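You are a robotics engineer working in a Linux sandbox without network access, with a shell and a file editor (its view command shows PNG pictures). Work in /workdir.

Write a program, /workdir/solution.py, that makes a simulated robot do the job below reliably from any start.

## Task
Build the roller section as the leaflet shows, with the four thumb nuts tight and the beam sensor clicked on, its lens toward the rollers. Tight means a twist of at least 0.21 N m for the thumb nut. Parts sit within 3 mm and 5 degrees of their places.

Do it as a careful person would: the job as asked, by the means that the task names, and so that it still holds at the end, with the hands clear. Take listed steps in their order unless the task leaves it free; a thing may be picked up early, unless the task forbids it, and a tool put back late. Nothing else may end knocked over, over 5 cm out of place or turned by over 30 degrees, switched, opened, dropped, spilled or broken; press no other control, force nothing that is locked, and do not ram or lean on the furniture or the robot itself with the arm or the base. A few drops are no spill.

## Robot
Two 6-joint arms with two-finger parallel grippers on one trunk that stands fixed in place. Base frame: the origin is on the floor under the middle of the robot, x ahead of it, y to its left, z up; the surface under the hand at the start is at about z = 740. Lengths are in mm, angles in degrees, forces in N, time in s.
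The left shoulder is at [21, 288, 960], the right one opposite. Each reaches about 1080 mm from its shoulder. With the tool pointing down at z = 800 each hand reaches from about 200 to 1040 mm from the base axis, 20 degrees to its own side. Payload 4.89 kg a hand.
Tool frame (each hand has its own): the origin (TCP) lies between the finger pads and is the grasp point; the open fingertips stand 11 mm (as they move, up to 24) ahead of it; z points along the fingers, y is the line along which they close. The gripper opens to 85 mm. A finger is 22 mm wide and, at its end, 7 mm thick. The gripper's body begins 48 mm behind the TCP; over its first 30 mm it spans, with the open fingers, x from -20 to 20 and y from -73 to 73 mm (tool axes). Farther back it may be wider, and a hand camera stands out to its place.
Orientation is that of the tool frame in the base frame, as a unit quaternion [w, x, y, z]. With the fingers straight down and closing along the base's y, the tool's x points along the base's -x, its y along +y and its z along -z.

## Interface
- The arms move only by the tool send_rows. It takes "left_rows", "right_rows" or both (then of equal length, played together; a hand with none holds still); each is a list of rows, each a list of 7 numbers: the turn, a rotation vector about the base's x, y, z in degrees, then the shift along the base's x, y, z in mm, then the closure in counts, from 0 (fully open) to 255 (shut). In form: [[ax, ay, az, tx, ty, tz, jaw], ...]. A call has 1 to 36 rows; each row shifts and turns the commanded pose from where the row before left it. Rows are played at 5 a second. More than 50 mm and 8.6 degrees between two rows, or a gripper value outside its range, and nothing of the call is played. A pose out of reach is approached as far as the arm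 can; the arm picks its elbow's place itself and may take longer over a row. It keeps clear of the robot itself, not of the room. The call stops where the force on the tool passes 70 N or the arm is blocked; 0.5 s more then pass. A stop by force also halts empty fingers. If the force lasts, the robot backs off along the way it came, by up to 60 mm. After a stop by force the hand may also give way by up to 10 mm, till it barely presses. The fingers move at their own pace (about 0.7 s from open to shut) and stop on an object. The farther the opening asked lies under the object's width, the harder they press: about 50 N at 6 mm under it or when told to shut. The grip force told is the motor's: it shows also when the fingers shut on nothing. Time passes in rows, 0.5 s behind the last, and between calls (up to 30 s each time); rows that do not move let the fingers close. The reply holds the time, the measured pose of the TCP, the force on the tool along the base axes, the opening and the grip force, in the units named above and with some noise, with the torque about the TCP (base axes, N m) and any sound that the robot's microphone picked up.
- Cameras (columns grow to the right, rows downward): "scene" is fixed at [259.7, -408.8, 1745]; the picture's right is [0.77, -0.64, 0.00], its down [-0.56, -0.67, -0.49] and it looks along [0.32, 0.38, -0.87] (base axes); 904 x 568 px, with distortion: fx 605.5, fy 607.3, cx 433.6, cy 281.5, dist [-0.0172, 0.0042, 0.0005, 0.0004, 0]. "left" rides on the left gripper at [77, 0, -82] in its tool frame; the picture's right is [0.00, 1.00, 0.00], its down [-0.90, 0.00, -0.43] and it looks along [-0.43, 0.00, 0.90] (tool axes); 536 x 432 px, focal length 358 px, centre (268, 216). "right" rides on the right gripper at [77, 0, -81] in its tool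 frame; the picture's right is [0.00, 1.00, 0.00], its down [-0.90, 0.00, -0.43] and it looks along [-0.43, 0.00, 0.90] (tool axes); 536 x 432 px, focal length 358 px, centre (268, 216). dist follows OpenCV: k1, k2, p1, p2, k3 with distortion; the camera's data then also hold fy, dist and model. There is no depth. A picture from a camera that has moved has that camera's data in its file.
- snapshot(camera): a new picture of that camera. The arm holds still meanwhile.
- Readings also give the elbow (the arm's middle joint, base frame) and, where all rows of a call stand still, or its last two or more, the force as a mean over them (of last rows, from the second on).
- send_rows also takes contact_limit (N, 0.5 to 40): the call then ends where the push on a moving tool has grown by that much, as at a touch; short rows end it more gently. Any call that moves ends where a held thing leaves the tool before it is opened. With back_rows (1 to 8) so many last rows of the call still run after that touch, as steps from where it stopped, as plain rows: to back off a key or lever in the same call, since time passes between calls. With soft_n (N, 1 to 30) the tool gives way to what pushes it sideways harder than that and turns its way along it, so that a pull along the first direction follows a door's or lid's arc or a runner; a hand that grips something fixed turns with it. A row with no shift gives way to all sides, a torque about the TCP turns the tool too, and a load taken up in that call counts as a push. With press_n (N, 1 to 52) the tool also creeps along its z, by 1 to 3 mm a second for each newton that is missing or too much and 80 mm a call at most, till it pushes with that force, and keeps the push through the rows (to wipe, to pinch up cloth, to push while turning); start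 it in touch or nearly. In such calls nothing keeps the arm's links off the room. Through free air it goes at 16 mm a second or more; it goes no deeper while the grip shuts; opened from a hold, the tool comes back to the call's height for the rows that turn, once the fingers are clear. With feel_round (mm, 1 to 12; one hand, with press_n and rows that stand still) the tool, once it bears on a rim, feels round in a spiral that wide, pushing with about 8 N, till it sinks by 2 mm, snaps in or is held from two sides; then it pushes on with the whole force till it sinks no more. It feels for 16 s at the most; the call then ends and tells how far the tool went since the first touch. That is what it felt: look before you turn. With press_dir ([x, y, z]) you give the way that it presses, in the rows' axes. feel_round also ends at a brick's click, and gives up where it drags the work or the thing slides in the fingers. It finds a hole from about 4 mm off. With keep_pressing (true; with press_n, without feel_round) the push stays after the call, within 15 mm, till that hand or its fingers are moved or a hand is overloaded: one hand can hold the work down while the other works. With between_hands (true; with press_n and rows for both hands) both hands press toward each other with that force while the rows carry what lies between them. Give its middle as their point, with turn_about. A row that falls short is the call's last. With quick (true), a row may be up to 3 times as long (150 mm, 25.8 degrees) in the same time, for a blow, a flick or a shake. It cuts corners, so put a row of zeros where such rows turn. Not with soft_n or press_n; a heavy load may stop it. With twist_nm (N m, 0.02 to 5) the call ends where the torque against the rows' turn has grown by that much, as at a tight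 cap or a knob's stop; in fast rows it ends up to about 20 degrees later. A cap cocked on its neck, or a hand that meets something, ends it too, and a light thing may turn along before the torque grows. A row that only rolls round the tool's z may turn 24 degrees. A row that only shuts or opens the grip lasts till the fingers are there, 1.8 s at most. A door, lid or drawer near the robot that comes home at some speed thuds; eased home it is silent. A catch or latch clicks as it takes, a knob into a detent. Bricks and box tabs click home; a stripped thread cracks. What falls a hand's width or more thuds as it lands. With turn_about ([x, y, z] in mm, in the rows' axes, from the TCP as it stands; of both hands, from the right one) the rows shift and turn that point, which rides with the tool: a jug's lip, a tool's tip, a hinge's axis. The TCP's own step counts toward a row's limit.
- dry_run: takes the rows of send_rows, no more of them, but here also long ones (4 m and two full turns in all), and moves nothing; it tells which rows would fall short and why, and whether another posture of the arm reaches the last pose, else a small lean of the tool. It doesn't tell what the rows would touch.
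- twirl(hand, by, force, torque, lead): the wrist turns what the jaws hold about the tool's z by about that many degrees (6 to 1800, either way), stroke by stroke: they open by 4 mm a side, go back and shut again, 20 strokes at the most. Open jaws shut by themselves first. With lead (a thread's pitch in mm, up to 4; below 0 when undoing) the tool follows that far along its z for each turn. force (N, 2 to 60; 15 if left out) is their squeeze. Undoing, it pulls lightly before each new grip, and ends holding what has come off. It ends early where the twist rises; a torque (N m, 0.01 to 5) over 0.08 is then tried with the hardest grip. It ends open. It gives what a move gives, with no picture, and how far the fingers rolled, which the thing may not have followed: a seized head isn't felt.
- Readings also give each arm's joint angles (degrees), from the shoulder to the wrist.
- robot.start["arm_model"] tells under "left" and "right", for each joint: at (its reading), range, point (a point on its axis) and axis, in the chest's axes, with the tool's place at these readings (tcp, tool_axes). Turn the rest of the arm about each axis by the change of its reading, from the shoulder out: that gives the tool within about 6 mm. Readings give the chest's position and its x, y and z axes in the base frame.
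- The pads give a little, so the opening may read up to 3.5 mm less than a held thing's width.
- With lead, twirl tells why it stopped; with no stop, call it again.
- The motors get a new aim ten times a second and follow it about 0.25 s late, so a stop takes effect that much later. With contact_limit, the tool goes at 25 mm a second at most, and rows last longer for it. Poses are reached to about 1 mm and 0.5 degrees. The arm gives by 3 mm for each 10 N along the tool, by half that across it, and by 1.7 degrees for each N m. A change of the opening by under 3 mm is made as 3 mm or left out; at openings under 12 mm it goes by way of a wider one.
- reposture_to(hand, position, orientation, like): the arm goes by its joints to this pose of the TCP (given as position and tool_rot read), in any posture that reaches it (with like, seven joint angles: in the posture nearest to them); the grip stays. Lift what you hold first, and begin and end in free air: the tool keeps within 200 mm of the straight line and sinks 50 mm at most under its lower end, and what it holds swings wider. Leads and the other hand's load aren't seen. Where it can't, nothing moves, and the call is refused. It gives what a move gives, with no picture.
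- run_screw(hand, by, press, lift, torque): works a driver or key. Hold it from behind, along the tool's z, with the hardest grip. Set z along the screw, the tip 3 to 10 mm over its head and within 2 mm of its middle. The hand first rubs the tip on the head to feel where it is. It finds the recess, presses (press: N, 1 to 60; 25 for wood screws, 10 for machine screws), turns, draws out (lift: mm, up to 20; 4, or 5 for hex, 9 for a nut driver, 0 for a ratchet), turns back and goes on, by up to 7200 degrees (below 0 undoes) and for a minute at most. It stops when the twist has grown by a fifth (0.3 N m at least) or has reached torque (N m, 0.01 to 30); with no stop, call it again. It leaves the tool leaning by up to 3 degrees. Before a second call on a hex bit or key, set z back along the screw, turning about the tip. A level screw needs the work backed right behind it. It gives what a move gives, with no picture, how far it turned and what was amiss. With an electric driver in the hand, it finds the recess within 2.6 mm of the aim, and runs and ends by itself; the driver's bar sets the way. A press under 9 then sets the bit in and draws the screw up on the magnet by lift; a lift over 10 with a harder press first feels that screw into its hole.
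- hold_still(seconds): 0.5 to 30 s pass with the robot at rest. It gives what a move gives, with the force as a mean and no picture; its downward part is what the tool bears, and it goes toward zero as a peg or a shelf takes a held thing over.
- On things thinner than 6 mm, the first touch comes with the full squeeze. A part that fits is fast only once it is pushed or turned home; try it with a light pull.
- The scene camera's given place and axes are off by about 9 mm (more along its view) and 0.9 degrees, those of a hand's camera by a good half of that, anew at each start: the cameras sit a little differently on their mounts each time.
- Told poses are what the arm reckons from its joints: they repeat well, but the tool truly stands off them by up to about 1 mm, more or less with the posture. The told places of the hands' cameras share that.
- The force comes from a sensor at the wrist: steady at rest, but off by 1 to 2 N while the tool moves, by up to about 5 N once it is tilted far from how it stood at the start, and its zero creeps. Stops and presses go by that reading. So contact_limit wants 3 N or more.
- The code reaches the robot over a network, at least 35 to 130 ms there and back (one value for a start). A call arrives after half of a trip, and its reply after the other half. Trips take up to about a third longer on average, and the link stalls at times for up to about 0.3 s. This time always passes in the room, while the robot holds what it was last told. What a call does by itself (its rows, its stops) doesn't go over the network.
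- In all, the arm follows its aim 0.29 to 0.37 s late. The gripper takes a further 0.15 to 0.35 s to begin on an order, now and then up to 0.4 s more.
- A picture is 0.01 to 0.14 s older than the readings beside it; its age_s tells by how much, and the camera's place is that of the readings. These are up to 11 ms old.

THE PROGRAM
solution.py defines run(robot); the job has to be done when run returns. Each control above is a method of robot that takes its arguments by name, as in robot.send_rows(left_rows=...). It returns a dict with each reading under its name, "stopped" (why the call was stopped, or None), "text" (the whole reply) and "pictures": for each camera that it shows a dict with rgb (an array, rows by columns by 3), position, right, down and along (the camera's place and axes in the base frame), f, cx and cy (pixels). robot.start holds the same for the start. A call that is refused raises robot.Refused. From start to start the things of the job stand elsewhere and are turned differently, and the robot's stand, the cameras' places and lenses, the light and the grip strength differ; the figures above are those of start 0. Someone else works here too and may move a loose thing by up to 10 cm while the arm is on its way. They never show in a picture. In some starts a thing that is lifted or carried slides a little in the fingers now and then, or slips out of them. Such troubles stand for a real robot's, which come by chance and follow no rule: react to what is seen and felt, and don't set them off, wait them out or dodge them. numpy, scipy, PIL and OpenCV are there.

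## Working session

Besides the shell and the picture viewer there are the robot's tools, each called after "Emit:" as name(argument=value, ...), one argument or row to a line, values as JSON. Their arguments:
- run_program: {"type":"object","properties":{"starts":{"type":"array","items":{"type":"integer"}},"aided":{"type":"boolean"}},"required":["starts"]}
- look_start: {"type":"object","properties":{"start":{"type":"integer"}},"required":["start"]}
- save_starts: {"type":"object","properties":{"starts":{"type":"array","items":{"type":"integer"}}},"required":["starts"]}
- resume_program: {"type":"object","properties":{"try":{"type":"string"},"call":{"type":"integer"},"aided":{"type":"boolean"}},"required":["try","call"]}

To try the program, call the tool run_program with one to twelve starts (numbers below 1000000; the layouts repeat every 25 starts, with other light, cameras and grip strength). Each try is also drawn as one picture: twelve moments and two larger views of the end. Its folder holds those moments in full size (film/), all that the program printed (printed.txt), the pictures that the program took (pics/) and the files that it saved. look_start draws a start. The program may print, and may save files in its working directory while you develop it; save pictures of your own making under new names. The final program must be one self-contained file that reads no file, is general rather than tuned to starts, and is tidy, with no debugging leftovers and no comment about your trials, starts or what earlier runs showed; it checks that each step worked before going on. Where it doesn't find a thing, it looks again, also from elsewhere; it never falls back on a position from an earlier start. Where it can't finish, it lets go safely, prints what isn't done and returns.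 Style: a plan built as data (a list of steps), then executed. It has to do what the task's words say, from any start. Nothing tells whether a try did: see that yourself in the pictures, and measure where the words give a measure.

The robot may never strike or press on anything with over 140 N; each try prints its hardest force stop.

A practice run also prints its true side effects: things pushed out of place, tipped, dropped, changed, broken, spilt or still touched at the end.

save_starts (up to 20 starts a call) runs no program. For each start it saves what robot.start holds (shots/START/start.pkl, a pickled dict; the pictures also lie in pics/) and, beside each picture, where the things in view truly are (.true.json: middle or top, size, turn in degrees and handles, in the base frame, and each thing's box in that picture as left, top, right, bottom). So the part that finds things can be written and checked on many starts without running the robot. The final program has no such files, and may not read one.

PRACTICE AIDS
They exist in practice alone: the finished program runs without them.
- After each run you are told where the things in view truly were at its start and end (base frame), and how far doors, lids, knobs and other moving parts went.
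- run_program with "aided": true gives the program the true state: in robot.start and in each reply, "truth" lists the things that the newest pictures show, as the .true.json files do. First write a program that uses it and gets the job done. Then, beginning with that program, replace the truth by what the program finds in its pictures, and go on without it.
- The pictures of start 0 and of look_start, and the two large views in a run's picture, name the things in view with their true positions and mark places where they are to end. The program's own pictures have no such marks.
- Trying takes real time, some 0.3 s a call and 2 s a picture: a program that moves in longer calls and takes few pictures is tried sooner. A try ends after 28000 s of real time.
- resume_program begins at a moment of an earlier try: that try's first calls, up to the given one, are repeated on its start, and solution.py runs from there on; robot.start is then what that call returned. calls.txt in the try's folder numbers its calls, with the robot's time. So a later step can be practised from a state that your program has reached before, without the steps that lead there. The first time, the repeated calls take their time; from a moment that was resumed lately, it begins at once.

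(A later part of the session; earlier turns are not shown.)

```bash
cd /workdir/dev; wc -l src/*.py; cat src/10_head.py src/20_shapes.py src/25_parts.py
```

```text
    81 src/10_head.py
   153 src/20_shapes.py
    74 src/25_parts.py
   224 src/30_view.py
   342 src/35_find.py
   190 src/40_hand.py
   401 src/50_plan.py
   181 src/60_cell.py
   363 src/70_work.py
   169 src/80_job.py
  2178 total
"""Builds the roller section of the leaflet with two arms and their hand cameras.

Lengths are in mm, angles in degrees, forces in N. A pose is a 4 x 4 matrix.
"""
import itertools
import math
from collections import namedtuple
from functools import cached_property, lru_cache

import cv2
import numpy as np
from scipy.spatial import cKDTree
from scipy.spatial.transform import Rotation

X, Y, Z = np.eye(3)


# ------------------------------------------------------------------------------------ poses

def pose(turn=None, at=(0, 0, 0)):
    result = np.eye(4)
    if turn is not None:
        result[:3, :3] = turn
    result[:3, 3] = at
    return result


def shift(x=0.0, y=0.0, z=0.0):
    return pose(at=(x, y, z))


def turn(axis, degrees=1.0):
    return pose(Rotation.from_rotvec(np.asarray(axis, float) * degrees, degrees=True).as_matrix())


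def inverse(p):
    return pose(p[:3, :3].T, -p[:3, :3].T @ p[:3, 3])


def apply(p, points):
    return np.asarray(points, float) @ p[:3, :3].T + p[:3, 3]


def moved(p, by):
    """The pose p shifted along the base axes."""
    return pose(p[:3, :3], p[:3, 3] + by)


def turn_vector(matrix):
    return Rotation.from_matrix(matrix[:3, :3]).as_rotvec(degrees=True)


def nudged(p, step):
    """The pose p shifted and turned along its own axes by six small amounts."""
    return p @ pose(turn(step[3:])[:3, :3], step[:3])


def offset(start, end):
    """The six amounts by which start has to be nudged to become end."""
    between = inverse(start) @ end
    return np.r_[between[:3, 3], turn_vector(between)]


def heading(vector):
    return math.degrees(math.atan2(vector[1], vector[0]))


def unit(vector):
    return vector / (np.linalg.norm(vector, axis=-1, keepdims=True) + 1e-12)


def flat(x, y, z, yaw):
    return shift(x, y, z) @ turn(Z, yaw)


def spaced(low, high, step):
    return np.linspace(low, high, math.ceil((high - low) / step) + 1)


def ramp(values, low, high):
    return np.clip((values - low) / (high - low), 0, 1)


# ------------------------------------------------------------------------------------ shapes

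class Solid:
    """A convex prism: a counter-clockwise polygon in the plane across an axis, drawn along it."""

    def __init__(self, polygon, axis, low, high, round_=False, edged=True):
        a, b, along = np.roll(np.eye(3), -(axis + 1), 0)
        polygon = np.asarray(polygon, float)
        ring = polygon[:, :1] * a + polygon[:, 1:] * b
        sides = unit(np.cross(np.roll(ring, -1, 0) - ring, along))
        self.planes = np.vstack([np.c_[sides, -(sides * ring).sum(1)], np.r_[-along, low], np.r_[along, -high]])
        self.corners = np.vstack([ring + low * along, ring + high * along])
        self.barrel = (ring.mean(0), along, np.linalg.norm(ring[0] - ring.mean(0)), low, high) if round_ else None
        self.edges = []
        for i, (p, q) in enumerate(zip(ring, np.roll(ring, -1, 0)) if edged else ()):
            self.edges += [(p + h * along, q + h * along, sides[i], s * along) for h, s in ((low, -1), (high, 1))]
            if not round_:
                self.edges.append((p + low * along, p + high * along, sides[i], sides[i - 1]))


def box(x, y, z, edged=True):
    return Solid([(x[0], y[0]), (x[1], y[0]), (x[1], y[1]), (x[0], y[1])], 2, *z, edged=edged)


def circle(middle, radius, count=20):
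    angles = np.arange(count) * 2 * math.pi / count
    return np.asarray(middle, float) + radius * np.c_[np.cos(angles), np.sin(angles)]


def cylinder(middle, radius, axis, low, high):
    return Solid(circle(middle, radius), axis, low, high, round_=True)


def mark(polygon, axis, level, facing):
    """The edges of a hole or a patch on a face."""
    a, b, along = np.roll(np.eye(3), -(axis + 1), 0)
    ring = np.asarray(polygon, float) @ np.array([a, b]) + level * along
    return [(p, q, facing * along, facing * along) for p, q in zip(ring, np.roll(ring, -1, 0))]


class Shape:
    """A union of solids, with points along its edges and points at which it shines."""

    def __init__(self, solids, marks=(), spacing=3.0, shiny=()):
        self.solids, self.spacing, self.shiny = solids, spacing, np.reshape(shiny, (-1, 3))
        self.corners = np.vstack([s.corners for s in solids])
        self.low, self.high = self.corners.min(0), self.corners.max(0)
        self.long = self.high[0] > 40
        self.spheres = [(s.corners.mean(0), np.linalg.norm(s.corners - s.corners.mean(0), axis=1).max())
                        for s in solids]
        rows = [self.dotted(*edge) for s in solids for edge in s.edges]
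        dots = np.vstack(rows) if rows else np.zeros((0, 12))
        across = unit(dots[:, 6:9] - dots[:, 9:12])
        rise = unit(dots[:, 6:9] + dots[:, 9:12])
        buried = np.any([self.depth(dots[:, :3] + 0.3 * way) > -0.02 for way in (across, -across, rise)], 0)
        self.dots = np.vstack([dots[~buried]] + [self.dotted(*edge) for edge in marks])

    @cached_property
    def filling(self):
        """Points throughout the shape, out to its faces."""
        points = np.array(list(itertools.product(*(spaced(*span, 4) for span in zip(self.low, self.high)))))
        return points[self.depth(points) > -0.3]

    def dotted(self, p, q, face, other_face):
        count = max(1, int(np.linalg.norm(q - p) / self.spacing))
        points = p + ((np.arange(count) + 0.5) / count)[:, None] * (q - p)
        return np.c_[points, np.tile(np.r_[unit(q - p), face, other_face], (count, 1))]

    def depth(self, points, within=np.inf):
        """How deep the points lie in the shape; outside, about minus their distance."""
        best = np.full(len(points), -min(within, 1e3))
        for solid, (middle, radius) in zip(self.solids, self.spheres):
            near = np.flatnonzero(((points - middle) ** 2).sum(1) < (radius + within) ** 2)
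            if len(near):
                inside = -(points[near] @ solid.planes[:, :3].T + solid.planes[:, 3]).max(1)
                best[near] = np.maximum(best[near], inside)
        return best

    def hides(self, eye, points, shrink=0.25):
        """Which of the points cannot be seen from the eye."""
        hidden = np.zeros(len(points), bool)
        rays = points - eye
        ways = unit(rays)
        for solid, (middle, radius) in zip(self.solids, self.spheres):
            to_middle = middle - eye
            near = np.flatnonzero(to_middle @ to_middle - (ways @ to_middle) ** 2 < (radius + abs(shrink)) ** 2)
            if len(near):
                slope = rays[near] @ solid.planes[:, :3].T + 1e-9
                meet = -(solid.planes[:, :3] @ eye + solid.planes[:, 3] + shrink) / slope
                enter = np.where(slope < 0, meet, 0).max(1)
                leave = np.where(slope > 0, meet, 1).min(1)
                hidden[near] |= enter < leave
        return hidden

    def outline(self, eye):
        """Visible edge points, their directions and, for those on a silhouette, the way out of it."""
        rows = [self.dots]
        for solid in self.solids:
            if solid.barrel and solid.edges:
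                middle, along, radius, low, high = solid.barrel
                toward = eye - middle - along * ((eye - middle) @ along)
                share = radius / max(np.linalg.norm(toward), radius * 1.01)
                for side in (-1, 1):
                    out = share * unit(toward) + side * math.sqrt(1 - share ** 2) * np.cross(along, unit(toward))
                    foot = middle + radius * out
                    rows.append(self.dotted(foot + low * along, foot + high * along,
                                            out + unit(toward), out - unit(toward)))
        dots = np.vstack(rows)
        facing = np.stack([((eye - dots[:, :3]) * dots[:, k:k + 3]).sum(1) > 0 for k in (6, 9)])
        dots, rim = dots[facing.any(0)], (facing.sum(0) == 1)[facing.any(0)]
        seen = ~self.hides(eye, dots[:, :3])
        return dots[seen, :3], dots[seen, 3:6], ((dots[:, 6:9] + dots[:, 9:12]) * rim[:, None])[seen]


FIXTURES = ('frame', 'tray', 'leaflet')


class Body:
    """A shape at a pose."""

    def __init__(self, kind, at, shape=None):
        self.kind, self.pose, self.shape = kind, at, shape or SHAPES[kind]
        self.loose, self.trust = kind not in FIXTURES, 1.0

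    @property
    def at(self):
        return self.pose[:3, 3]

    @property
    def radius(self):
        """How far the body extends from its origin, as seen from above."""
        return np.linalg.norm(self.shape.corners @ self.pose[:2, :3].T, axis=1).max()

    def hides(self, eye, points, shrink=0.25):
        back = inverse(self.pose)
        return self.shape.hides(apply(back, eye), apply(back, points), shrink)

    def draw_top(self, heights, corner, cell=1.0):
        """Raises a map of heights, whose first cell lies at corner, to the body's top."""
        back = inverse(self.pose)
        for solid in self.shape.solids:
            spots = (apply(self.pose, solid.corners)[:, :2] - corner) / cell
            i, j = np.maximum(np.ceil(spots.min(0)), 0).astype(int)
            k, m = np.minimum(np.floor(spots.max(0)) + 1, heights.shape).astype(int)
            if i < k and j < m:
                x, y = corner[0] + cell * np.arange(i, k)[:, None], corner[1] + cell * np.arange(j, m)
                top, bottom = np.inf, -np.inf
                for a, b, c, d in solid.planes @ back:
                    level = -(a * x + b * y + d) / (c if abs(c) > 1e-6 else 1e-6)
                    top, bottom = (top, np.maximum(bottom, level)) if c < -1e-6 else (np.minimum(top, level), bottom)
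                np.maximum(heights[i:k, j:m], np.where(top > bottom, top, -np.inf), out=heights[i:k, j:m])


# ------------------------------------------------------------------------------------ the parts
# The frame's x runs from the sensor's end to the end stop, its y toward the sensor's side, and
# its origin lies on the table. Every other part has its origin in its middle and x along itself.

TABLE = 740.0
SLOTS = [-147.0 + 42 * i for i in range(8)]
SIDE_Y, SIDE_TOP, SLOT_FLOOR = 84.5, 46.0, 32.0
STUD_X, STUD_TOP = 126.0, 97.4
STOP_X, STOP_FLOOR = 174.0, 16.0
PEG_X, PEG_TOP = -177.0, 58.0
LENS = [(0, 13, 6), (0, 13, 9), (-3, 13, 7), (3, 13, 7)]


def frame_shape():
    solids = []
    gaps = [(x - 4.3, x + 4.3) for x in SLOTS] + [(STOP_X - 3.45, STOP_X + 3.45)]
    ends = [-190] + [x for gap in gaps for x in gap] + [190]
    for y in (-SIDE_Y, SIDE_Y):
        across = (y - 8, y + 8)
        solids.append(box((-190, 190), across, (4, STOP_FLOOR)))
        solids.append(box((-190, gaps[-1][0]), across, (STOP_FLOOR, SLOT_FLOOR)))
        for a, b in zip(ends[::2], ends[1::2]):
            cut_a, cut_b = (2 if abs(x) < 190 else 0.01 for x in (a, b))
            tooth = [(STOP_FLOOR, a), (SIDE_TOP - cut_a, a), (SIDE_TOP, a + cut_a),
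                     (SIDE_TOP, b - cut_b), (SIDE_TOP - cut_b, b), (STOP_FLOOR, b)]
            solids.append(Solid(tooth, 1, *across))
        solids += [cylinder((x, y), radius, 2, *z) for x in (-STUD_X, STUD_X)
                   for radius, z in ((3, (SIDE_TOP, STUD_TOP - 1.5)), (2.1, (STUD_TOP - 1.5, STUD_TOP)))]
    solids += [box((x - 15, x + 15), (8 - SIDE_Y, SIDE_Y - 8), (4, 12)) for x in (-160, 0, 160)]
    solids.append(box((PEG_X - 4, PEG_X + 4), (SIDE_Y - 4, SIDE_Y + 4), (SIDE_TOP, PEG_TOP)))
    return Shape(solids, spacing=4.0)


def roller_shape():
    steps = ((12.5, 71.3), (10.4, 75), (4, 88.5))
    return Shape([cylinder((0, 0), radius, 0, -half, half) for radius, half in steps], spacing=2.0,
                 shiny=[(side * x, 0, 0) for x in (80, 82, 84, 86) for side in (-1, 1)])


def holes(level):
    return [edge for x in (-STUD_X, STUD_X) for edge in mark(circle((x, 0), 3.8), 2, level, 1)]


def nut_shape():
    corners = circle((0, 0), 1, 16) * np.tile([12.4, 14.0], 8)[:, None]
    lobes = [Solid(corners[(i + np.array([0, 1, 2, 8, 9, 10])) % 16], 2, -3.3, 7) for i in (0, 2, 4, 6)]
    hub, bush = cylinder((0, 0), 7.4, 2, -7.3, -3.3), Solid(circle((0, 0), 2, 4), 2, -8, 8, edged=False)
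    rings = [mark(circle((0, 0), radius), 2, 8 * side, side) for radius in (5.15, 2.9) for side in (-1, 1)]
    return Shape([*lobes, hub, bush], sum(rings, []), spacing=1.5, shiny=[(x, y, 8) for x, y in circle((0, 0), 4, 8)])


def sensor_shape():
    socket = mark([(-4.3, -4.3), (4.3, -4.3), (4.3, 4.3), (-4.3, 4.3)], 2, -19.5, -1)
    return Shape([box((-10.5, 10.5), (-12.5, 12.5), (-19.5, 19.5))], socket, spacing=1.5)


ROLLER_CAPS = Shape([box(x, (-9, 9), (0, 1)) for x in ((-76, -71.5), (71.5, 76))])
ROLLER_GLEAM = Shape([box((-70, 70), (-6, 6), (0, 1))])
NUT_BUSH = Shape([cylinder((0, 0), 5.2, 2, 0, 1)])
SHAPES = {
    'frame': frame_shape(),
    'lane roller': roller_shape(),
    'brake roller': roller_shape(),
    'keeper bar': Shape([box((-160, 160), (-8, 8), (-4, 4))], holes(4)),
    'guide rail': Shape([box((-160, 160), (-8, 8), (0, 14))]
                        + [box((x - 12, x + 12), (-8, 8), (-14, 0)) for x in (-STUD_X, STUD_X)], holes(14)),
    'thumb nut': nut_shape(),
    'end stop': Shape([box((-74, 74), (-9, 9), (-27.5, 27.5)), box((-91, 91), (-3, 3), (-27.5, 16))]),
    'beam sensor': sensor_shape(),
    'tray': Shape([box((-90, 90), (-100, 100), (0, 4.5))] + [box(x, (-100, 100), (4.5, 28)) for x in ((-90, -78), (78, 90))]),
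    'leaflet': Shape([Solid([(0, 0), (187, 0), (146, 258)], 0, -210, 210)], spacing=8.0),
}
```

```bash
cd /workdir/dev; cat src/30_view.py src/35_find.py
```

```text
# ------------------------------------------------------------------------------------ pictures

def tip_lead(width):
    """How far the fingertips stand ahead of the TCP at an opening."""
    return float(np.interp(width, (0, 16, 30, 45, 60, 72, 86), (24.0, 23.9, 23.2, 21.5, 18.7, 15.6, 11.0)))


def finger_shadow(width):
    """Boxes in the tool frame that cover all of the gripper that its own camera sees."""
    inner, tip = width / 2, tip_lead(width)
    solids = []
    for side in (-1, 1):
        for half_x, thickness, z in ((11, 8, (-40, 0)), (9, 16, (-45, -12)), (20, 60, (-90, -38))):
            y = sorted((side * inner, side * (inner + thickness)))
            solids.append(box((-half_x, half_x), y, (tip + z[0], tip + z[1]), edged=False))
    return Shape(solids)


# How much a pixel looks like a kind of thing. Its light is 1 and its two tints are 0 on the bare bench.
LOOKS = {
    'bench': lambda light, red, gold: ramp(light, 0.62, 0.75) * ramp(-np.maximum(abs(red), abs(gold)), -0.09, -0.05),
    'frame': lambda light, red, gold: ramp(-red - gold, 0.27, 0.4),
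    'tray': lambda light, red, gold: ramp(gold, 0.04, 0.1) * ramp(-gold, -0.4, -0.3) * ramp(-red, -0.3, -0.2),
    'leaflet': lambda light, red, gold: ramp(0.3 * (light - 1) - red - gold, 0.04, 0.14) * ramp(light, 0.8, 0.95),
    'lane roller': lambda light, red, gold: (ramp(-red - gold, 0.04, 0.12) * ramp(red + gold, -0.45, -0.33)
                                             * ramp(light, 0.5, 0.7)),
    'brake roller': lambda light, red, gold: ramp(red, 0.15, 0.3) * ramp(gold, 0.04, 0.11) * ramp(-gold, -0.4, -0.3),
    'keeper bar': lambda light, red, gold: (ramp(0.3 * (light - 1) - red - gold, 0.06, 0.18) * ramp(light, 0.8, 1)
                                            * ramp(red + gold, -0.4, -0.3)),
    'guide rail': lambda light, red, gold: ramp(gold - 0.8 * red, 0.1, 0.22) * ramp(red, -0.25, -0.15),
    'thumb nut': lambda light, red, gold: ramp(-light - 2 * (red + gold), -0.75, -0.45) * ramp(red + gold, -0.45, -0.32),
    'bright': lambda light, red, gold: ramp(light, 0.7, 1.0),
    'black': lambda light, red, gold: cv2.GaussianBlur(ramp(-light, -0.55, -0.25), (0, 0), 1),
    'end stop': lambda light, red, gold: ramp(red, 0.25, 0.45) * ramp(-gold, -0.14, -0.07),
    'beam sensor': lambda light, red, gold: ramp(-red, 0.16, 0.3) * ramp(gold, -0.12, -0.03),
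}


def picture_layer(method):
    """A property that is kept for the few views used last, since it is as large as a picture."""
    return property(lru_cache(6)(method))


class View:
    """A picture of a hand camera. The camera's pose is the tool's, followed by the hand's mount."""

    def __init__(self, picture, tool, width, hand):
        self.rgb = picture['rgb']
        self.f, self.centre = picture['f'], np.array([picture['cx'], picture['cy']]) - 0.5
        self.size = np.array(self.rgb.shape[1::-1])
        self.tool, self.hand = tool, hand
        self.fingers = Body('fingers', tool, finger_shadow(width))

    @property
    def camera(self):
        return self.tool @ self.hand.mount

    @property
    def eye(self):
        return self.camera[:3, 3]

    def project(self, points):
        local = apply(inverse(self.camera), points)
        return self.f * local[..., :2] / np.maximum(local[..., 2:], 1.0) + self.centre

    def bench_spots(self):
        """Where the rays through the picture's blocks of 4 x 4 pixels meet the bench."""
        pixels = np.stack(np.meshgrid(*(np.arange(1.5, size, 4) for size in self.size)), -1)
        rays = np.dstack([(pixels - self.centre) / self.f, np.ones(pixels.shape[:2])]) @ self.camera[:3, :3].T
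        return self.eye + rays * ((TABLE - self.eye[2]) / np.minimum(rays[..., 2:], -1e-3))

    @cached_property
    def uncovered(self):
        """1 where the fingers are not in the way, else 0."""
        mask = np.ones(self.size[::-1], np.uint8)
        for solid in self.fingers.shape.solids:
            corners = self.project(apply(self.tool, solid.corners)).clip(-1e4, 1e4)
            cv2.fillConvexPoly(mask, cv2.convexHull(corners.astype(np.int32)), 0)
        return cv2.erode(mask, np.ones((13, 13), np.uint8))

    @cached_property
    def bench_colour(self):
        spots, colours = self.bench_spots(), self.smooth[2::4, 2::4]
        r, g, b = np.moveaxis(colours + 1, 2, 0)
        bench = (self.uncovered[2::4, 2::4] > 0) & (abs(spots[..., 0] - 820) < 320) & (abs(spots[..., 1]) < 620)
        beige = bench & (abs(r / g - 1.13) < 0.17) & (abs(b / g - 0.84) < 0.14) & (g > 60)
        return np.median(colours[beige if beige.sum() > 100 else g > 0], 0)

    def steepness(self):
        """A weight for each pixel that falls off quickly as its ray leaves the vertical."""
        weights = unit(self.bench_spots() - self.eye)[..., 2].astype(np.float32) ** 12
        return cv2.resize(weights, tuple(self.size)) * self.uncovered

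    @picture_layer
    def smooth(self):
        return cv2.GaussianBlur(self.rgb.astype(np.float32), (0, 0), 0.7)

    @picture_layer
    def tints(self):
        """Light, red over green and green over blue, all against the colour of the bench."""
        r, g, b = (layer / level for layer, level in zip(cv2.split(self.smooth), self.bench_colour))
        most = np.maximum(np.maximum(r, g), b) + 0.08
        return (r + g + b) / 3, (r - g) / most, (g - b) / most

    @picture_layer
    def grain(self):
        """The direction of the picture's edges, as cosine and sine of twice their angle; 0 where it is plain."""
        root = np.sqrt(self.smooth + 10)
        x, y = (cv2.Sobel(root, -1, *order, scale=1 / 8) for order in ((1, 0), (0, 1)))
        xx, xy, yy = (sum(cv2.split(a * b)) for a, b in ((x, x), (x, y), (y, y)))
        return np.dstack([xx - yy, 2 * xy]) / (xx + yy + 0.4)[..., None]

    @lru_cache(6)
    def likeness(self, kind):
        return cv2.morphologyEx(LOOKS[kind](*self.tints), cv2.MORPH_CLOSE, np.ones((3, 3), np.uint8))

    def shows(self, points, others=(), border=4):
        pixels = self.project(points)
        seen = ((pixels >= border) & (pixels < self.size - 1 - border)).all(1)
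        for body, grow in [(self.fingers, 2.0)] + [(other, 1.0) for other in others if other.kind != 'tray']:
            which = np.flatnonzero(seen)
            seen[which] = ~body.hides(self.eye, points[which], -grow)
        return seen


def sample(image, pixels):
    pixels = pixels.astype(np.float32)
    return cv2.remap(image, pixels[..., 0], pixels[..., 1], cv2.INTER_LINEAR, borderMode=cv2.BORDER_REPLICATE)


class Edges:
    """Points along those edges of a body that a picture should show, to be sought in it.

    Slope tells by how many pixels each moves across its edge per mm. The three ways of seeking
    set by how many pixels it misses the picture's edge, and how clear that edge is (0 to 1).
    """

    def __init__(self, view, body, others=()):
        local, ways, outs = body.shape.outline(apply(inverse(body.pose), view.eye))
        points = apply(body.pose, local)
        pixels = view.project(points)
        along = view.project(apply(body.pose, local + 0.1 * ways)) - pixels
        keep = view.shows(points, others) & (np.linalg.norm(along, axis=1) > 0.02)
        self.view, self.body = view, body
        self.local, self.ways, self.points, self.pixels = local[keep], ways[keep], points[keep], pixels[keep]
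        self.outs, self.along = outs[keep] @ body.pose[:3, :3].T, unit(along[keep])
        self.across = self.along[:, ::-1] * (-1, 1)
        moves = [(view.project(self.points + 0.1 * axis) - self.pixels) / 0.1 for axis in (X, Y, Z)]
        self.slope = np.stack([(move * self.across).sum(1) for move in moves], 1)
        self.miss, self.weight = np.zeros((2, keep.sum()))
        self.counted = np.ones(keep.sum(), bool)
        doubled = (self.along @ (1, 1j)) ** 2
        self.lengthwise = np.abs(self.ways[:, 0]) > 0.7 if body.shape.long else (doubled * doubled.sum().conj()).real > 0

    def seek(self, image, reach, strength_of, clear):
        if not self.counted.any():
            return self
        steps = np.arange(-reach - 1.0, reach + 1.01, 0.5)
        lines = self.pixels[:, None] + steps[None, :, None] * self.across[:, None]
        profile = sum(sample(image, lines + s * self.along[:, None]) for s in (-1, 0, 1)) / 3
        strength = strength_of(profile[:, 2:] - profile[:, :-2]) / clear
        peak = (strength[:, 1:-1] >= strength[:, :-2]) & (strength[:, 1:-1] > strength[:, 2:])
        merit = np.minimum(strength[:, 1:-1], 3) * peak * np.exp(-0.8 * (steps[2:-2] / reach) ** 2)
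        best = merit.argmax(1) + 1
        before, top, after = (strength[np.arange(len(best)), best + k] for k in (-1, 0, 1))
        self.miss = steps[best + 1] + 0.25 * np.clip((before - after) / (before - 2 * top + after - 1e-9), -1, 1)
        self.weight = np.clip(top - 0.25, 0, 1) * (merit.max(1) > 0) * self.counted
        return self

    def by_colour(self, reach):
        """Seeks the silhouette where the body's colour ends."""
        outward = np.sign((self.slope * self.outs).sum(1))
        self.counted = outward != 0
        return self.seek(self.view.likeness(self.body.kind), reach, lambda change: -change * outward[:, None], 0.12)

    def by_contrast(self, reach):
        """Seeks the nearest clear edge. Edges that blur into a neighbour are left out."""
        i, j = cKDTree(self.pixels).query_pairs(5.0, output_type='ndarray').T
        gap = np.abs(((self.pixels[i] - self.pixels[j]) * self.across[i]).sum(1))
        close = (gap > 0.6) & (gap < 2.4) & (np.abs((self.along[i] * self.along[j]).sum(1)) > 0.97)
        self.counted[i[close]] = self.counted[j[close]] = False
        return self.seek(self.view.smooth, reach, lambda change: np.linalg.norm(change, axis=2), 16.0)

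    def ends(self):
        """For each end of a long body, or for all of a small one: its edge points and its shiny points."""
        shape = self.body.shape
        for end in (-1, 1) if shape.long else (0,):
            group, shiny = (end * points[:, 0] >= 0.76 * abs(end) * shape.high[0] for points in (self.local, shape.shiny))
            if group.sum() > 15:
                yield group, shape.shiny[shiny]

    def by_pattern(self, reach):
        """Seeks the pattern of each end as a whole."""
        shifts = np.array(list(itertools.product(range(-reach, reach + 1), repeat=2)))
        for group, shiny in self.ends():
            fits = self.agreement(group, shifts)
            spots = self.view.project(apply(self.body.pose, shiny))
            dullness = ramp(-sample(self.view.tints[0], spots[:, None] + shifts), -1.0, -0.5).mean(0)
            best = (fits - 0.2 * dullness - 0.05 * ((shifts / reach) ** 2).sum(1)).argmax()
            self.miss[group], self.weight[group] = self.across[group] @ shifts[best], ramp(fits[best], 0.1, 0.4)
        return self

    def agreement(self, group, shifts):
        """How well the picture's edges run along those of a group of points, at each shift."""
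        u, v = self.across[group].T
        grain = sample(self.view.grain, self.pixels[group, None] + shifts)
        fits = (grain * np.c_[u * u - v * v, 2 * u * v][:, None]).sum(2)
        lengthwise = self.lengthwise[group]
        return sum(fits[part].sum(0) / (part.sum() + 1) for part in (lengthwise, ~lengthwise)) / 2

    def equations(self, axes, softness):
        """Weighted rows that tie a nudge of the pose 'axes' to the misses."""
        slope, arm = self.slope @ axes[:3, :3], apply(inverse(axes), self.points)
        weight = np.sqrt(self.weight / (1 + (self.miss / softness) ** 2))
        return np.c_[slope, np.radians(np.cross(arm, slope))] * weight[:, None], self.miss * weight


def rounds(way, *reaches):
    return tuple((way, reach) for reach in reaches)


FINE = rounds(Edges.by_contrast, 3, 2, 2)


# ------------------------------------------------------------------------------------ finding things

BENCH, COARSE_CELL = np.array([(380.0, -760.0), (1240.0, 760.0)]), 5

# A stance is a way to rest on the bench: a pose, and how far a thing may be off it along and
# about the base axes, if it lies along x.
LYING, LEANING = np.array([10, 10, 0.5, 0.2, 0.2, 30]), np.array([10, 10, 6, 0.01, 4, 10])
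ROLLER_STANCES = [(shift(z=17), LEANING), (shift(z=12.5), LYING), (shift(z=24), LYING), (shift(z=20.5), LEANING / 2)]
SENSOR_STANCES = [(shift(z=11) @ turn(Y, 90), LYING), (shift(z=20), LYING),
                  (shift(z=13) @ turn(Y, 90) @ turn(Z, 90), LYING)]

# Per kind: how many there are, their stances, the level and the headings at which they are
# sought, and the rounds by which a fit closes in from a first guess.
Search = namedtuple('Search', 'count stances level yaws coarse')
BY_COLOUR, BY_PATTERN = rounds(Edges.by_colour, 16, 10, 6, 4), rounds(Edges.by_pattern, 14, 8, 4)
SEARCH = {
    'frame': Search(1, [(shift(), LYING)], 25, (0, 180), BY_COLOUR),
    'keeper bar': Search(2, [(shift(z=4), LYING)], 6, (0, 180), BY_COLOUR[1:]),
    'guide rail': Search(2, [(shift(z=14), LYING)], 22, (0, 180), BY_COLOUR),
    'end stop': Search(1, [(shift(z=28), LYING)], 28, (0, 180), rounds(Edges.by_colour, 30, 22) + BY_COLOUR),
    'beam sensor': Search(1, SENSOR_STANCES, 11, (0, 180), BY_COLOUR),
    'leaflet': Search(1, [(shift(), LYING)], 1, (-135, -45), BY_COLOUR),
    'thumb nut': Search(4, [(shift(z=8), LYING)], 13, (0, 180), BY_PATTERN[1:]),
    'brake roller': Search(1, ROLLER_STANCES, 17, (0, 180), BY_PATTERN),
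    'lane roller': Search(7, ROLLER_STANCES, 17, (0, 180), BY_PATTERN),
    'tray': Search(2, [(shift(), LYING), (turn(Z, 90), LYING)], 10, (0, 180), BY_COLOUR),
}
PARTS = [kind for kind in SEARCH if kind not in FIXTURES]
BELIEVED, SURE = 0.38, 0.52

# Bare steel and black plastic have no colour of their own. Per cue: a look, where the part shows it when it
# lies flat, how high, and a weight.
CUES = {
    'lane roller': (('lane roller', SHAPES['lane roller'], 3, 0.5), ('black', ROLLER_CAPS, 6, 1.0),
                    ('keeper bar', ROLLER_GLEAM, 7, 1.0)),
    'thumb nut': (('thumb nut', SHAPES['thumb nut'], 1, 1.0), ('bright', NUT_BUSH, 3, 1.0)),
}


def chart(views, kind, level, cell):
    """A map, on a level, of how much each spot looks like the kind. Steep looks count most."""
    size = tuple(int(n) for n in (BENCH[1] - BENCH[0])[::-1] / cell)
    to_base = np.array([[0, cell, BENCH[0, 0]], [cell, 0, BENCH[0, 1]], [0, 0, level], [0, 0, 1]])
    total, weight = np.zeros((2, size[1], size[0]), np.float32)
    for view in views:
        lens = np.array([[view.f, 0, view.centre[0]], [0, view.f, view.centre[1]], [0, 0, 1]])
        warp = lens @ inverse(view.camera)[:3] @ to_base
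        steepness = view.steepness()
        for layer, image in ((total, view.likeness(kind) * steepness), (weight, steepness)):
            layer += cv2.warpPerspective(image, warp, size, flags=cv2.INTER_LINEAR | cv2.WARP_INVERSE_MAP)
    return (total + 0.3e-3) / (weight + 1e-3)


def stencil(body, level, cell):
    """Weights that are positive on the body, as seen from above, and negative around it.

    What stands high above the level is left out, for it shifts with the viewpoint.
    """
    def distance_to(cells):
        return cv2.distanceTransform((~cells).astype(np.uint8), cv2.DIST_L2, 3) * cell / 3

    half = int((body.radius + 14) / cell)
    heights = np.full((6 * half + 3,) * 2, -np.inf)
    body.draw_top(heights, np.full(2, -(half + 1 / 3) * cell), cell / 3)
    inside = np.isfinite(heights) & (heights < level + 60)
    around = (distance_to(np.isfinite(heights)) > 3) & (distance_to(inside) < 11)
    weights = inside / inside.sum() - around / around.sum()
    return 9 * cv2.resize(weights, (2 * half + 1,) * 2, interpolation=cv2.INTER_AREA).astype(np.float32)


def turned(weights, yaw):
    return cv2.warpAffine(weights, cv2.getRotationMatrix2D((len(weights) // 2,) * 2, yaw, 1), weights.shape)


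def covered(bodies, size, area, cell):
    """The cells of a map that the bodies cover."""
    heights = np.full(size, -np.inf)
    for body in bodies:
        body.draw_top(heights, area[0], cell)
    return np.isfinite(heights)


def spot(views, kind, known, rest=None, raised=0.0):
    """Guesses, the best first, of where a thing of the kind lies: as usual, or else turned by rest and raised."""
    search = SEARCH[kind]
    model = Body(kind, search.stances[0][0] if rest is None else rest)
    cell = 1.5 if model.radius < 40 else 2.5
    taken = [body for body in known if body.kind not in ('frame', 'tray')]
    cues, lies_flat = [], model.pose[2, 2] > 0.9
    for look, shape, rise, weight in CUES[kind] if kind in CUES and lies_flat else [(kind, model.shape, 0, 1.0)]:
        looks = chart(views, look, TABLE + search.level + rise + raised, cell)
        looks[covered(taken, looks.shape, BENCH, cell) & (look != 'black')] = 0.3
        cues.append((looks, weight * stencil(Body(kind, model.pose, shape), search.level, cell)))
    best, best_yaw = np.zeros((2, *looks.shape), np.float32)
    for yaw in np.arange(*search.yaws, min(15.0, math.degrees(6 / model.radius))):
        score = sum(cv2.filter2D(looks, -1, turned(weights, yaw)) for looks, weights in cues)
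        best_yaw[score > best] = yaw
        np.maximum(best, score, out=best)
    while best.max() > 0.2:
        peak = np.unravel_index(best.argmax(), best.shape)
        place = flat(*(BENCH[0] + cell * np.array(peak)), TABLE, best_yaw[peak])
        yield place
        taken = covered([Body(kind, place @ model.pose)], best.shape, BENCH, cell)
        taken[peak] = True
        best[cv2.dilate(taken.astype(np.uint8), np.ones((5, 5), np.uint8)) > 0] = 0


def fit(body, views, leeway, others=(), schedule=FINE):
    """Moves the body till its edges lie on those in the pictures.

    Leeway tells how far it may be off at first, along and about its own axes.
    """
    first, stiffness = body.pose, 1 / np.square(leeway)
    for way, reach in schedule:
        matrix, pull = np.diag(stiffness), -stiffness * offset(first, body.pose)
        for view in views:
            rows, misses = way(Edges(view, body, others), reach).equations(body.pose, reach / 4)
            matrix, pull = matrix + rows.T @ rows / 4, pull + rows.T @ misses / 4
        body.pose = nudged(body.pose, np.linalg.solve(matrix, pull))


def in_own_axes(leeway, rest):
    """The leeway along and about the axes of a body that is turned by rest."""
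    return (np.reshape(leeway, (2, 3)) @ np.abs(rest[:3, :3]).round()).ravel()


def belief(body, views, others=()):
    """How well the pictures bear out the body's edges and the pattern of its ends (0 to 1)."""
    hits, counts = np.zeros((2, 3))
    for view in views:
        edges = Edges(view, body, others).by_contrast(2)
        good = edges.weight * (np.abs(edges.miss) < 0.6 + 0.5 * np.linalg.norm(edges.slope, axis=1))
        for i, group in enumerate((edges.lengthwise, ~edges.lengthwise)):
            hits[i], counts[i] = hits[i] + good[group].sum(), counts[i] + edges.counted[group].sum()
        for group, _ in edges.ends():
            hits[2] += edges.agreement(group, np.zeros((1, 2)))[0] * group.sum()
            counts[2] += group.sum()
    along, across, pattern = hits / (counts + 3)
    return float(math.sqrt(along * across) + pattern) / 2 if counts[2] else math.sqrt(along * across)


def support(body, views, others=()):
    """The share of the body's visible edges that the pictures show, or None if hardly any are visible."""
    hits = []
    for view in views:
        edges = Edges(view, body, others).by_contrast(2)
        hits += list((edges.weight * (np.abs(edges.miss) < 0.8 + 0.3 * np.linalg.norm(edges.slope, axis=1)))[edges.counted])
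    return float(np.mean(hits)) if len(hits) > 20 else None


def best_views(body, views, count=3):
    """The pictures that show most of the body, from near by and from above."""
    points = apply(body.pose, body.shape.corners)
    worth = np.array([view.shows(points).mean() * unit(view.eye - body.at)[2] ** 2 / np.linalg.norm(view.eye - body.at)
                      for view in views])
    return [views[i] for i in np.argsort(-worth)[:count] if worth[i] > 0.3 * worth.max()]


def near(body, bodies, within=20.0):
    return [other for other in bodies
            if other is not body and np.linalg.norm(other.at - body.at) < body.radius + other.radius + within]


def clash(body, other):
    """Whether two bodies would stand in each other."""
    if 'tray' in (body.kind, other.kind):
        return not (body.loose or other.loose) and np.linalg.norm(body.at - other.at) < 170
    small, large = sorted((body, other), key=lambda one: one.radius)
    return (large.shape.depth(apply(inverse(large.pose) @ small.pose, small.shape.filling), 0) > 1).mean() > 0.05


def best_stance(kind, place, views, known):
    """The body that explains a guess best."""
    tries = []
    for rest, leeway in SEARCH[kind].stances:
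        body = Body(kind, place @ rest)
        own, others = best_views(body, views), near(body, known)
        fit(body, own, in_own_axes(leeway, rest), others, SEARCH[kind].coarse + FINE)
        body.trust = belief(body, own, others) - 0.005 * leeway[2]
        tries.append(body)
        if tries[0].trust < 0.1 and kind.endswith('roller'):
            break
    return max(tries, key=lambda body: body.trust)


def distinct(guesses, known, least):
    """The guesses, the best first, that are trusted enough and stand neither in a known body nor in a better one."""
    found = []
    for body in sorted(guesses, key=lambda guess: -guess.trust):
        if body.trust > least and not any(clash(body, other) for other in near(body, known + found)):
            found.append(body)
    return found


def find(views, kind, count, known, least=BELIEVED):
    """Up to count things of the kind that the pictures show lying as usual, besides the known bodies."""
    guesses, found = [], []
    for place in itertools.islice(spot(views, kind, known), count + (16 if kind == 'lane roller' else 6)):
        for slide in (0, -18, 18) if kind.endswith('roller') else (0,):
            guesses.append(best_stance(kind, place @ shift(slide), views, known))
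            if guesses[-1].trust > SURE or guesses[-1].trust < 0.15 and not slide:
                break
        found = distinct(guesses, known, least)
        if len(found) >= count and found[count - 1].trust > SURE:
            break
    return found[:count]


def level_heading(at):
    """The heading of the first of a pose's axes that is about level."""
    return heading(at[:3, int(abs(at[2, 0]) > 0.7)])


def refine(body, views, known, leeway, coarse=rounds(Edges.by_contrast, 6, 4)):
    """Fits a body that is about in place to the best of the pictures. Gives how well they bear it out."""
    own, others = best_views(body, views), near(body, known, 60)
    leeway = np.multiply(leeway, (1, 1, 1, 1e-3 if body.kind.endswith('roller') else 1, 1, 1))
    fit(body, own, in_own_axes(leeway, turn(Z, -level_heading(body.pose)) @ body.pose), others, coarse + FINE)
    body.trust = belief(body, own, others)
    return body.trust


def confirm(body, views, known):
    return refine(body, views, known, (3, 3, 3, 1, 1.5, 3) if body.kind.endswith('roller') else (3, 3, 0.3, 0.1, 0.1, 10))


def rolled(*angles):
    return [turn(X, angle) for angle in angles]


# The ways up in which a part may land when it falls, in groups that look alike from above.
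TUMBLES = {
    'lane roller': [rolled(0)],
    'brake roller': [rolled(0)],
    'keeper bar': [rolled(0, 90)],
    'guide rail': [rolled(0, 90, -90, 180)],
    'end stop': [rolled(0, 180, 20, -20), rolled(90, -90, 65, -65, 115, -115)],
    'thumb nut': [rolled(0, 180) + [turn(Z, yaw) @ roll for yaw in range(0, 360, 60) for roll in rolled(35, 145)],
                  rolled(90, -90, 65, -65, 115, -115)],
    'beam sensor': [[pose(rest[:3, :3]) for rest, _ in SENSOR_STANCES]],
}
FALLEN = np.array([10, 10, 6, 8, 5, 15])


def settled(kind, place, rest, heights):
    """A part that is turned by rest, as it comes to lie at a place on a map of heights."""
    shape = SHAPES[kind]
    at = place @ rest @ shift(*-np.median(shape.filling, 0))
    own = np.vstack([shape.filling, shape.corners])
    points = apply(at, own)
    cells = (points[:, :2] - BENCH[0]).round().astype(int)
    rises = heights.take(np.ravel_multi_index(cells.T, heights.shape, 'clip')) - points[:, 2]
    slopes = np.linspace(-0.5, 0.5, 41) * shape.long
    needs = (rises - np.outer(slopes, own[:, 0])).max(1)
    best = (needs + np.abs(slopes)).argmin()
    return Body(kind, moved(place @ turn(Y, -math.degrees(math.atan(slopes[best]))) @ inverse(place) @ at, needs[best] * Z))


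def find_anywhere(views, kind, known):
    """Guesses, the best first, at a part of the kind that may lie any way up and on anything."""
    heights = np.full((BENCH[1] - BENCH[0]).astype(int), TABLE, np.float32)
    for body in known:
        body.draw_top(heights, BENCH[0])
    heights, guesses = cv2.erode(heights, np.ones((8, 8), np.uint8)), find(views, kind, 1, known, 0.0)
    for rests, raised in itertools.product(TUMBLES[kind], (0, 22, 45, 70)):
        for place in itertools.islice(spot(views, kind, known, rests[0], raised), 8 if kind == 'lane roller' else 3):
            for body in (settled(kind, place, rest, heights) for rest in rests):
                if abs(body.at[2] - TABLE - SEARCH[kind].level - raised) < 25:
                    body.trust = refine(body, views, known, FALLEN, SEARCH[kind].coarse) - 0.02
                    guesses.append(body)
    return distinct(guesses, known, 0.2)


def right_way_round(frame, views):
    """The frame's pose, turned end for end if the peg and the deep slots show it so."""
    def agreement(at):
        hits = []
        for view in views:
            edges = Edges(view, Body('frame', at)).by_contrast(2)
            telling = (np.abs(np.abs(edges.local[:, 0]) - STOP_X) < 8) & (edges.local[:, 2] > STOP_FLOOR + 1)
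            hits += list((edges.weight * (np.abs(edges.miss) < 1))[telling])
        return np.mean(hits or [0])
    return max((frame.pose, frame.pose @ turn(Z, 180)), key=agreement)


def lens_evidence(sensor, views):
    """Above 0 if the pictures show red where a pose of the sensor puts its lens, below 0 if they do not."""
    total, spots = 0.0, apply(sensor, LENS)
    for view in views:
        toward = view.eye - spots.mean(0)
        size = sensor[:3, 1] @ toward * view.f / (toward @ toward)
        if size > 0.25 and view.shows(spots).all():
            total += (size - 0.2) * (2 * ramp(sample(view.tints[1], view.project(spots)[None]), 0.1, 0.3).mean() - 1)
    return total


def orient(sensor, views):
    """Turns the sensor, a plain box but for its lens, to have that where the pictures show it."""
    flips = ((shift(), 0.1), (turn(X, 180), 0.05), (turn(Y, 180), 0), (turn(Z, 180), 0))
    sensor.pose = sensor.pose @ max(flips, key=lambda flip: lens_evidence(sensor.pose @ flip[0], views) + flip[1])[0]


def bench_top(views, bodies, cell=COARSE_CELL):
    """A map of the cells where the bench top is bare, or would be without the loose bodies."""
    bare = (chart(views, 'bench', TABLE, cell) > 0.7).astype(np.uint8)
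    labels = cv2.connectedComponents(cv2.morphologyEx(bare, cv2.MORPH_OPEN, np.ones((5, 5))))[1]
    middle = labels[:, labels.shape[1] // 6:-labels.shape[1] // 6]
    top = np.isin(labels, middle[middle > 0])
    rows, columns = np.flatnonzero(top.mean(1) > 0.2), np.flatnonzero(top.mean(0) > 0.4)
    under = covered([body for body in bodies if body.loose], top.shape, BENCH, cell).astype(np.uint8)
    result = np.zeros_like(under)
    window = np.s_[rows[0]:rows[-1], columns[0]:columns[-1]]
    result[window] = (top | cv2.dilate(under, np.ones((9, 9), np.uint8)))[window]
    return cv2.morphologyEx(result, cv2.MORPH_CLOSE, np.ones((3, 3)))


def calibrate(hand, views, frame):
    """Finds how the hand's camera really sits, from pictures of the frame taken from many sides.

    The unknowns are the frame's pose, the camera's mount and a little play of the arm at each picture.
    """
    told, standing = [view.tool for view in views], frame.pose
    count = 12 + 6 * len(views)
    for way, reach in rounds(Edges.by_colour, 20, 14, 10, 7, 5, 4) + rounds(Edges.by_contrast, 3, 3, 2, 2, 2):
        play = np.repeat((0.05, 0.01) if reach > 3 else (0.3, 0.03), 3)
        leeway = np.r_[30, 30, 0.03, 0.01, 0.01, 30, 5, 5, 5, 0.6, 0.6, 0.6, np.tile(play, len(views))]
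        strayed = [offset(standing, frame.pose), offset(MOUNT, hand.mount)]
        strayed += [offset(tool, view.tool) for tool, view in zip(told, views)]
        matrix, pull = np.diag(leeway ** -2), -np.concatenate(strayed) / leeway ** 2
        for i, view in enumerate(views):
            edges = way(Edges(view, frame), reach)
            (own, misses), (mount, _), (arm, _) = (edges.equations(axes, reach / 4)
                                                   for axes in (frame.pose, view.camera, view.tool))
            rows = np.zeros((len(misses), count))
            rows[:, :12], rows[:, 12 + 6 * i:18 + 6 * i] = np.c_[own, -mount], -arm
            matrix, pull = matrix + rows.T @ rows, pull + rows.T @ misses
        steps = np.linalg.solve(matrix, pull).reshape(-1, 6)
        frame.pose, hand.mount = nudged(frame.pose, steps[0]), nudged(hand.mount, steps[1])
        for view, step in zip(views, steps[2:]):
            view.tool = nudged(view.tool, step)
```

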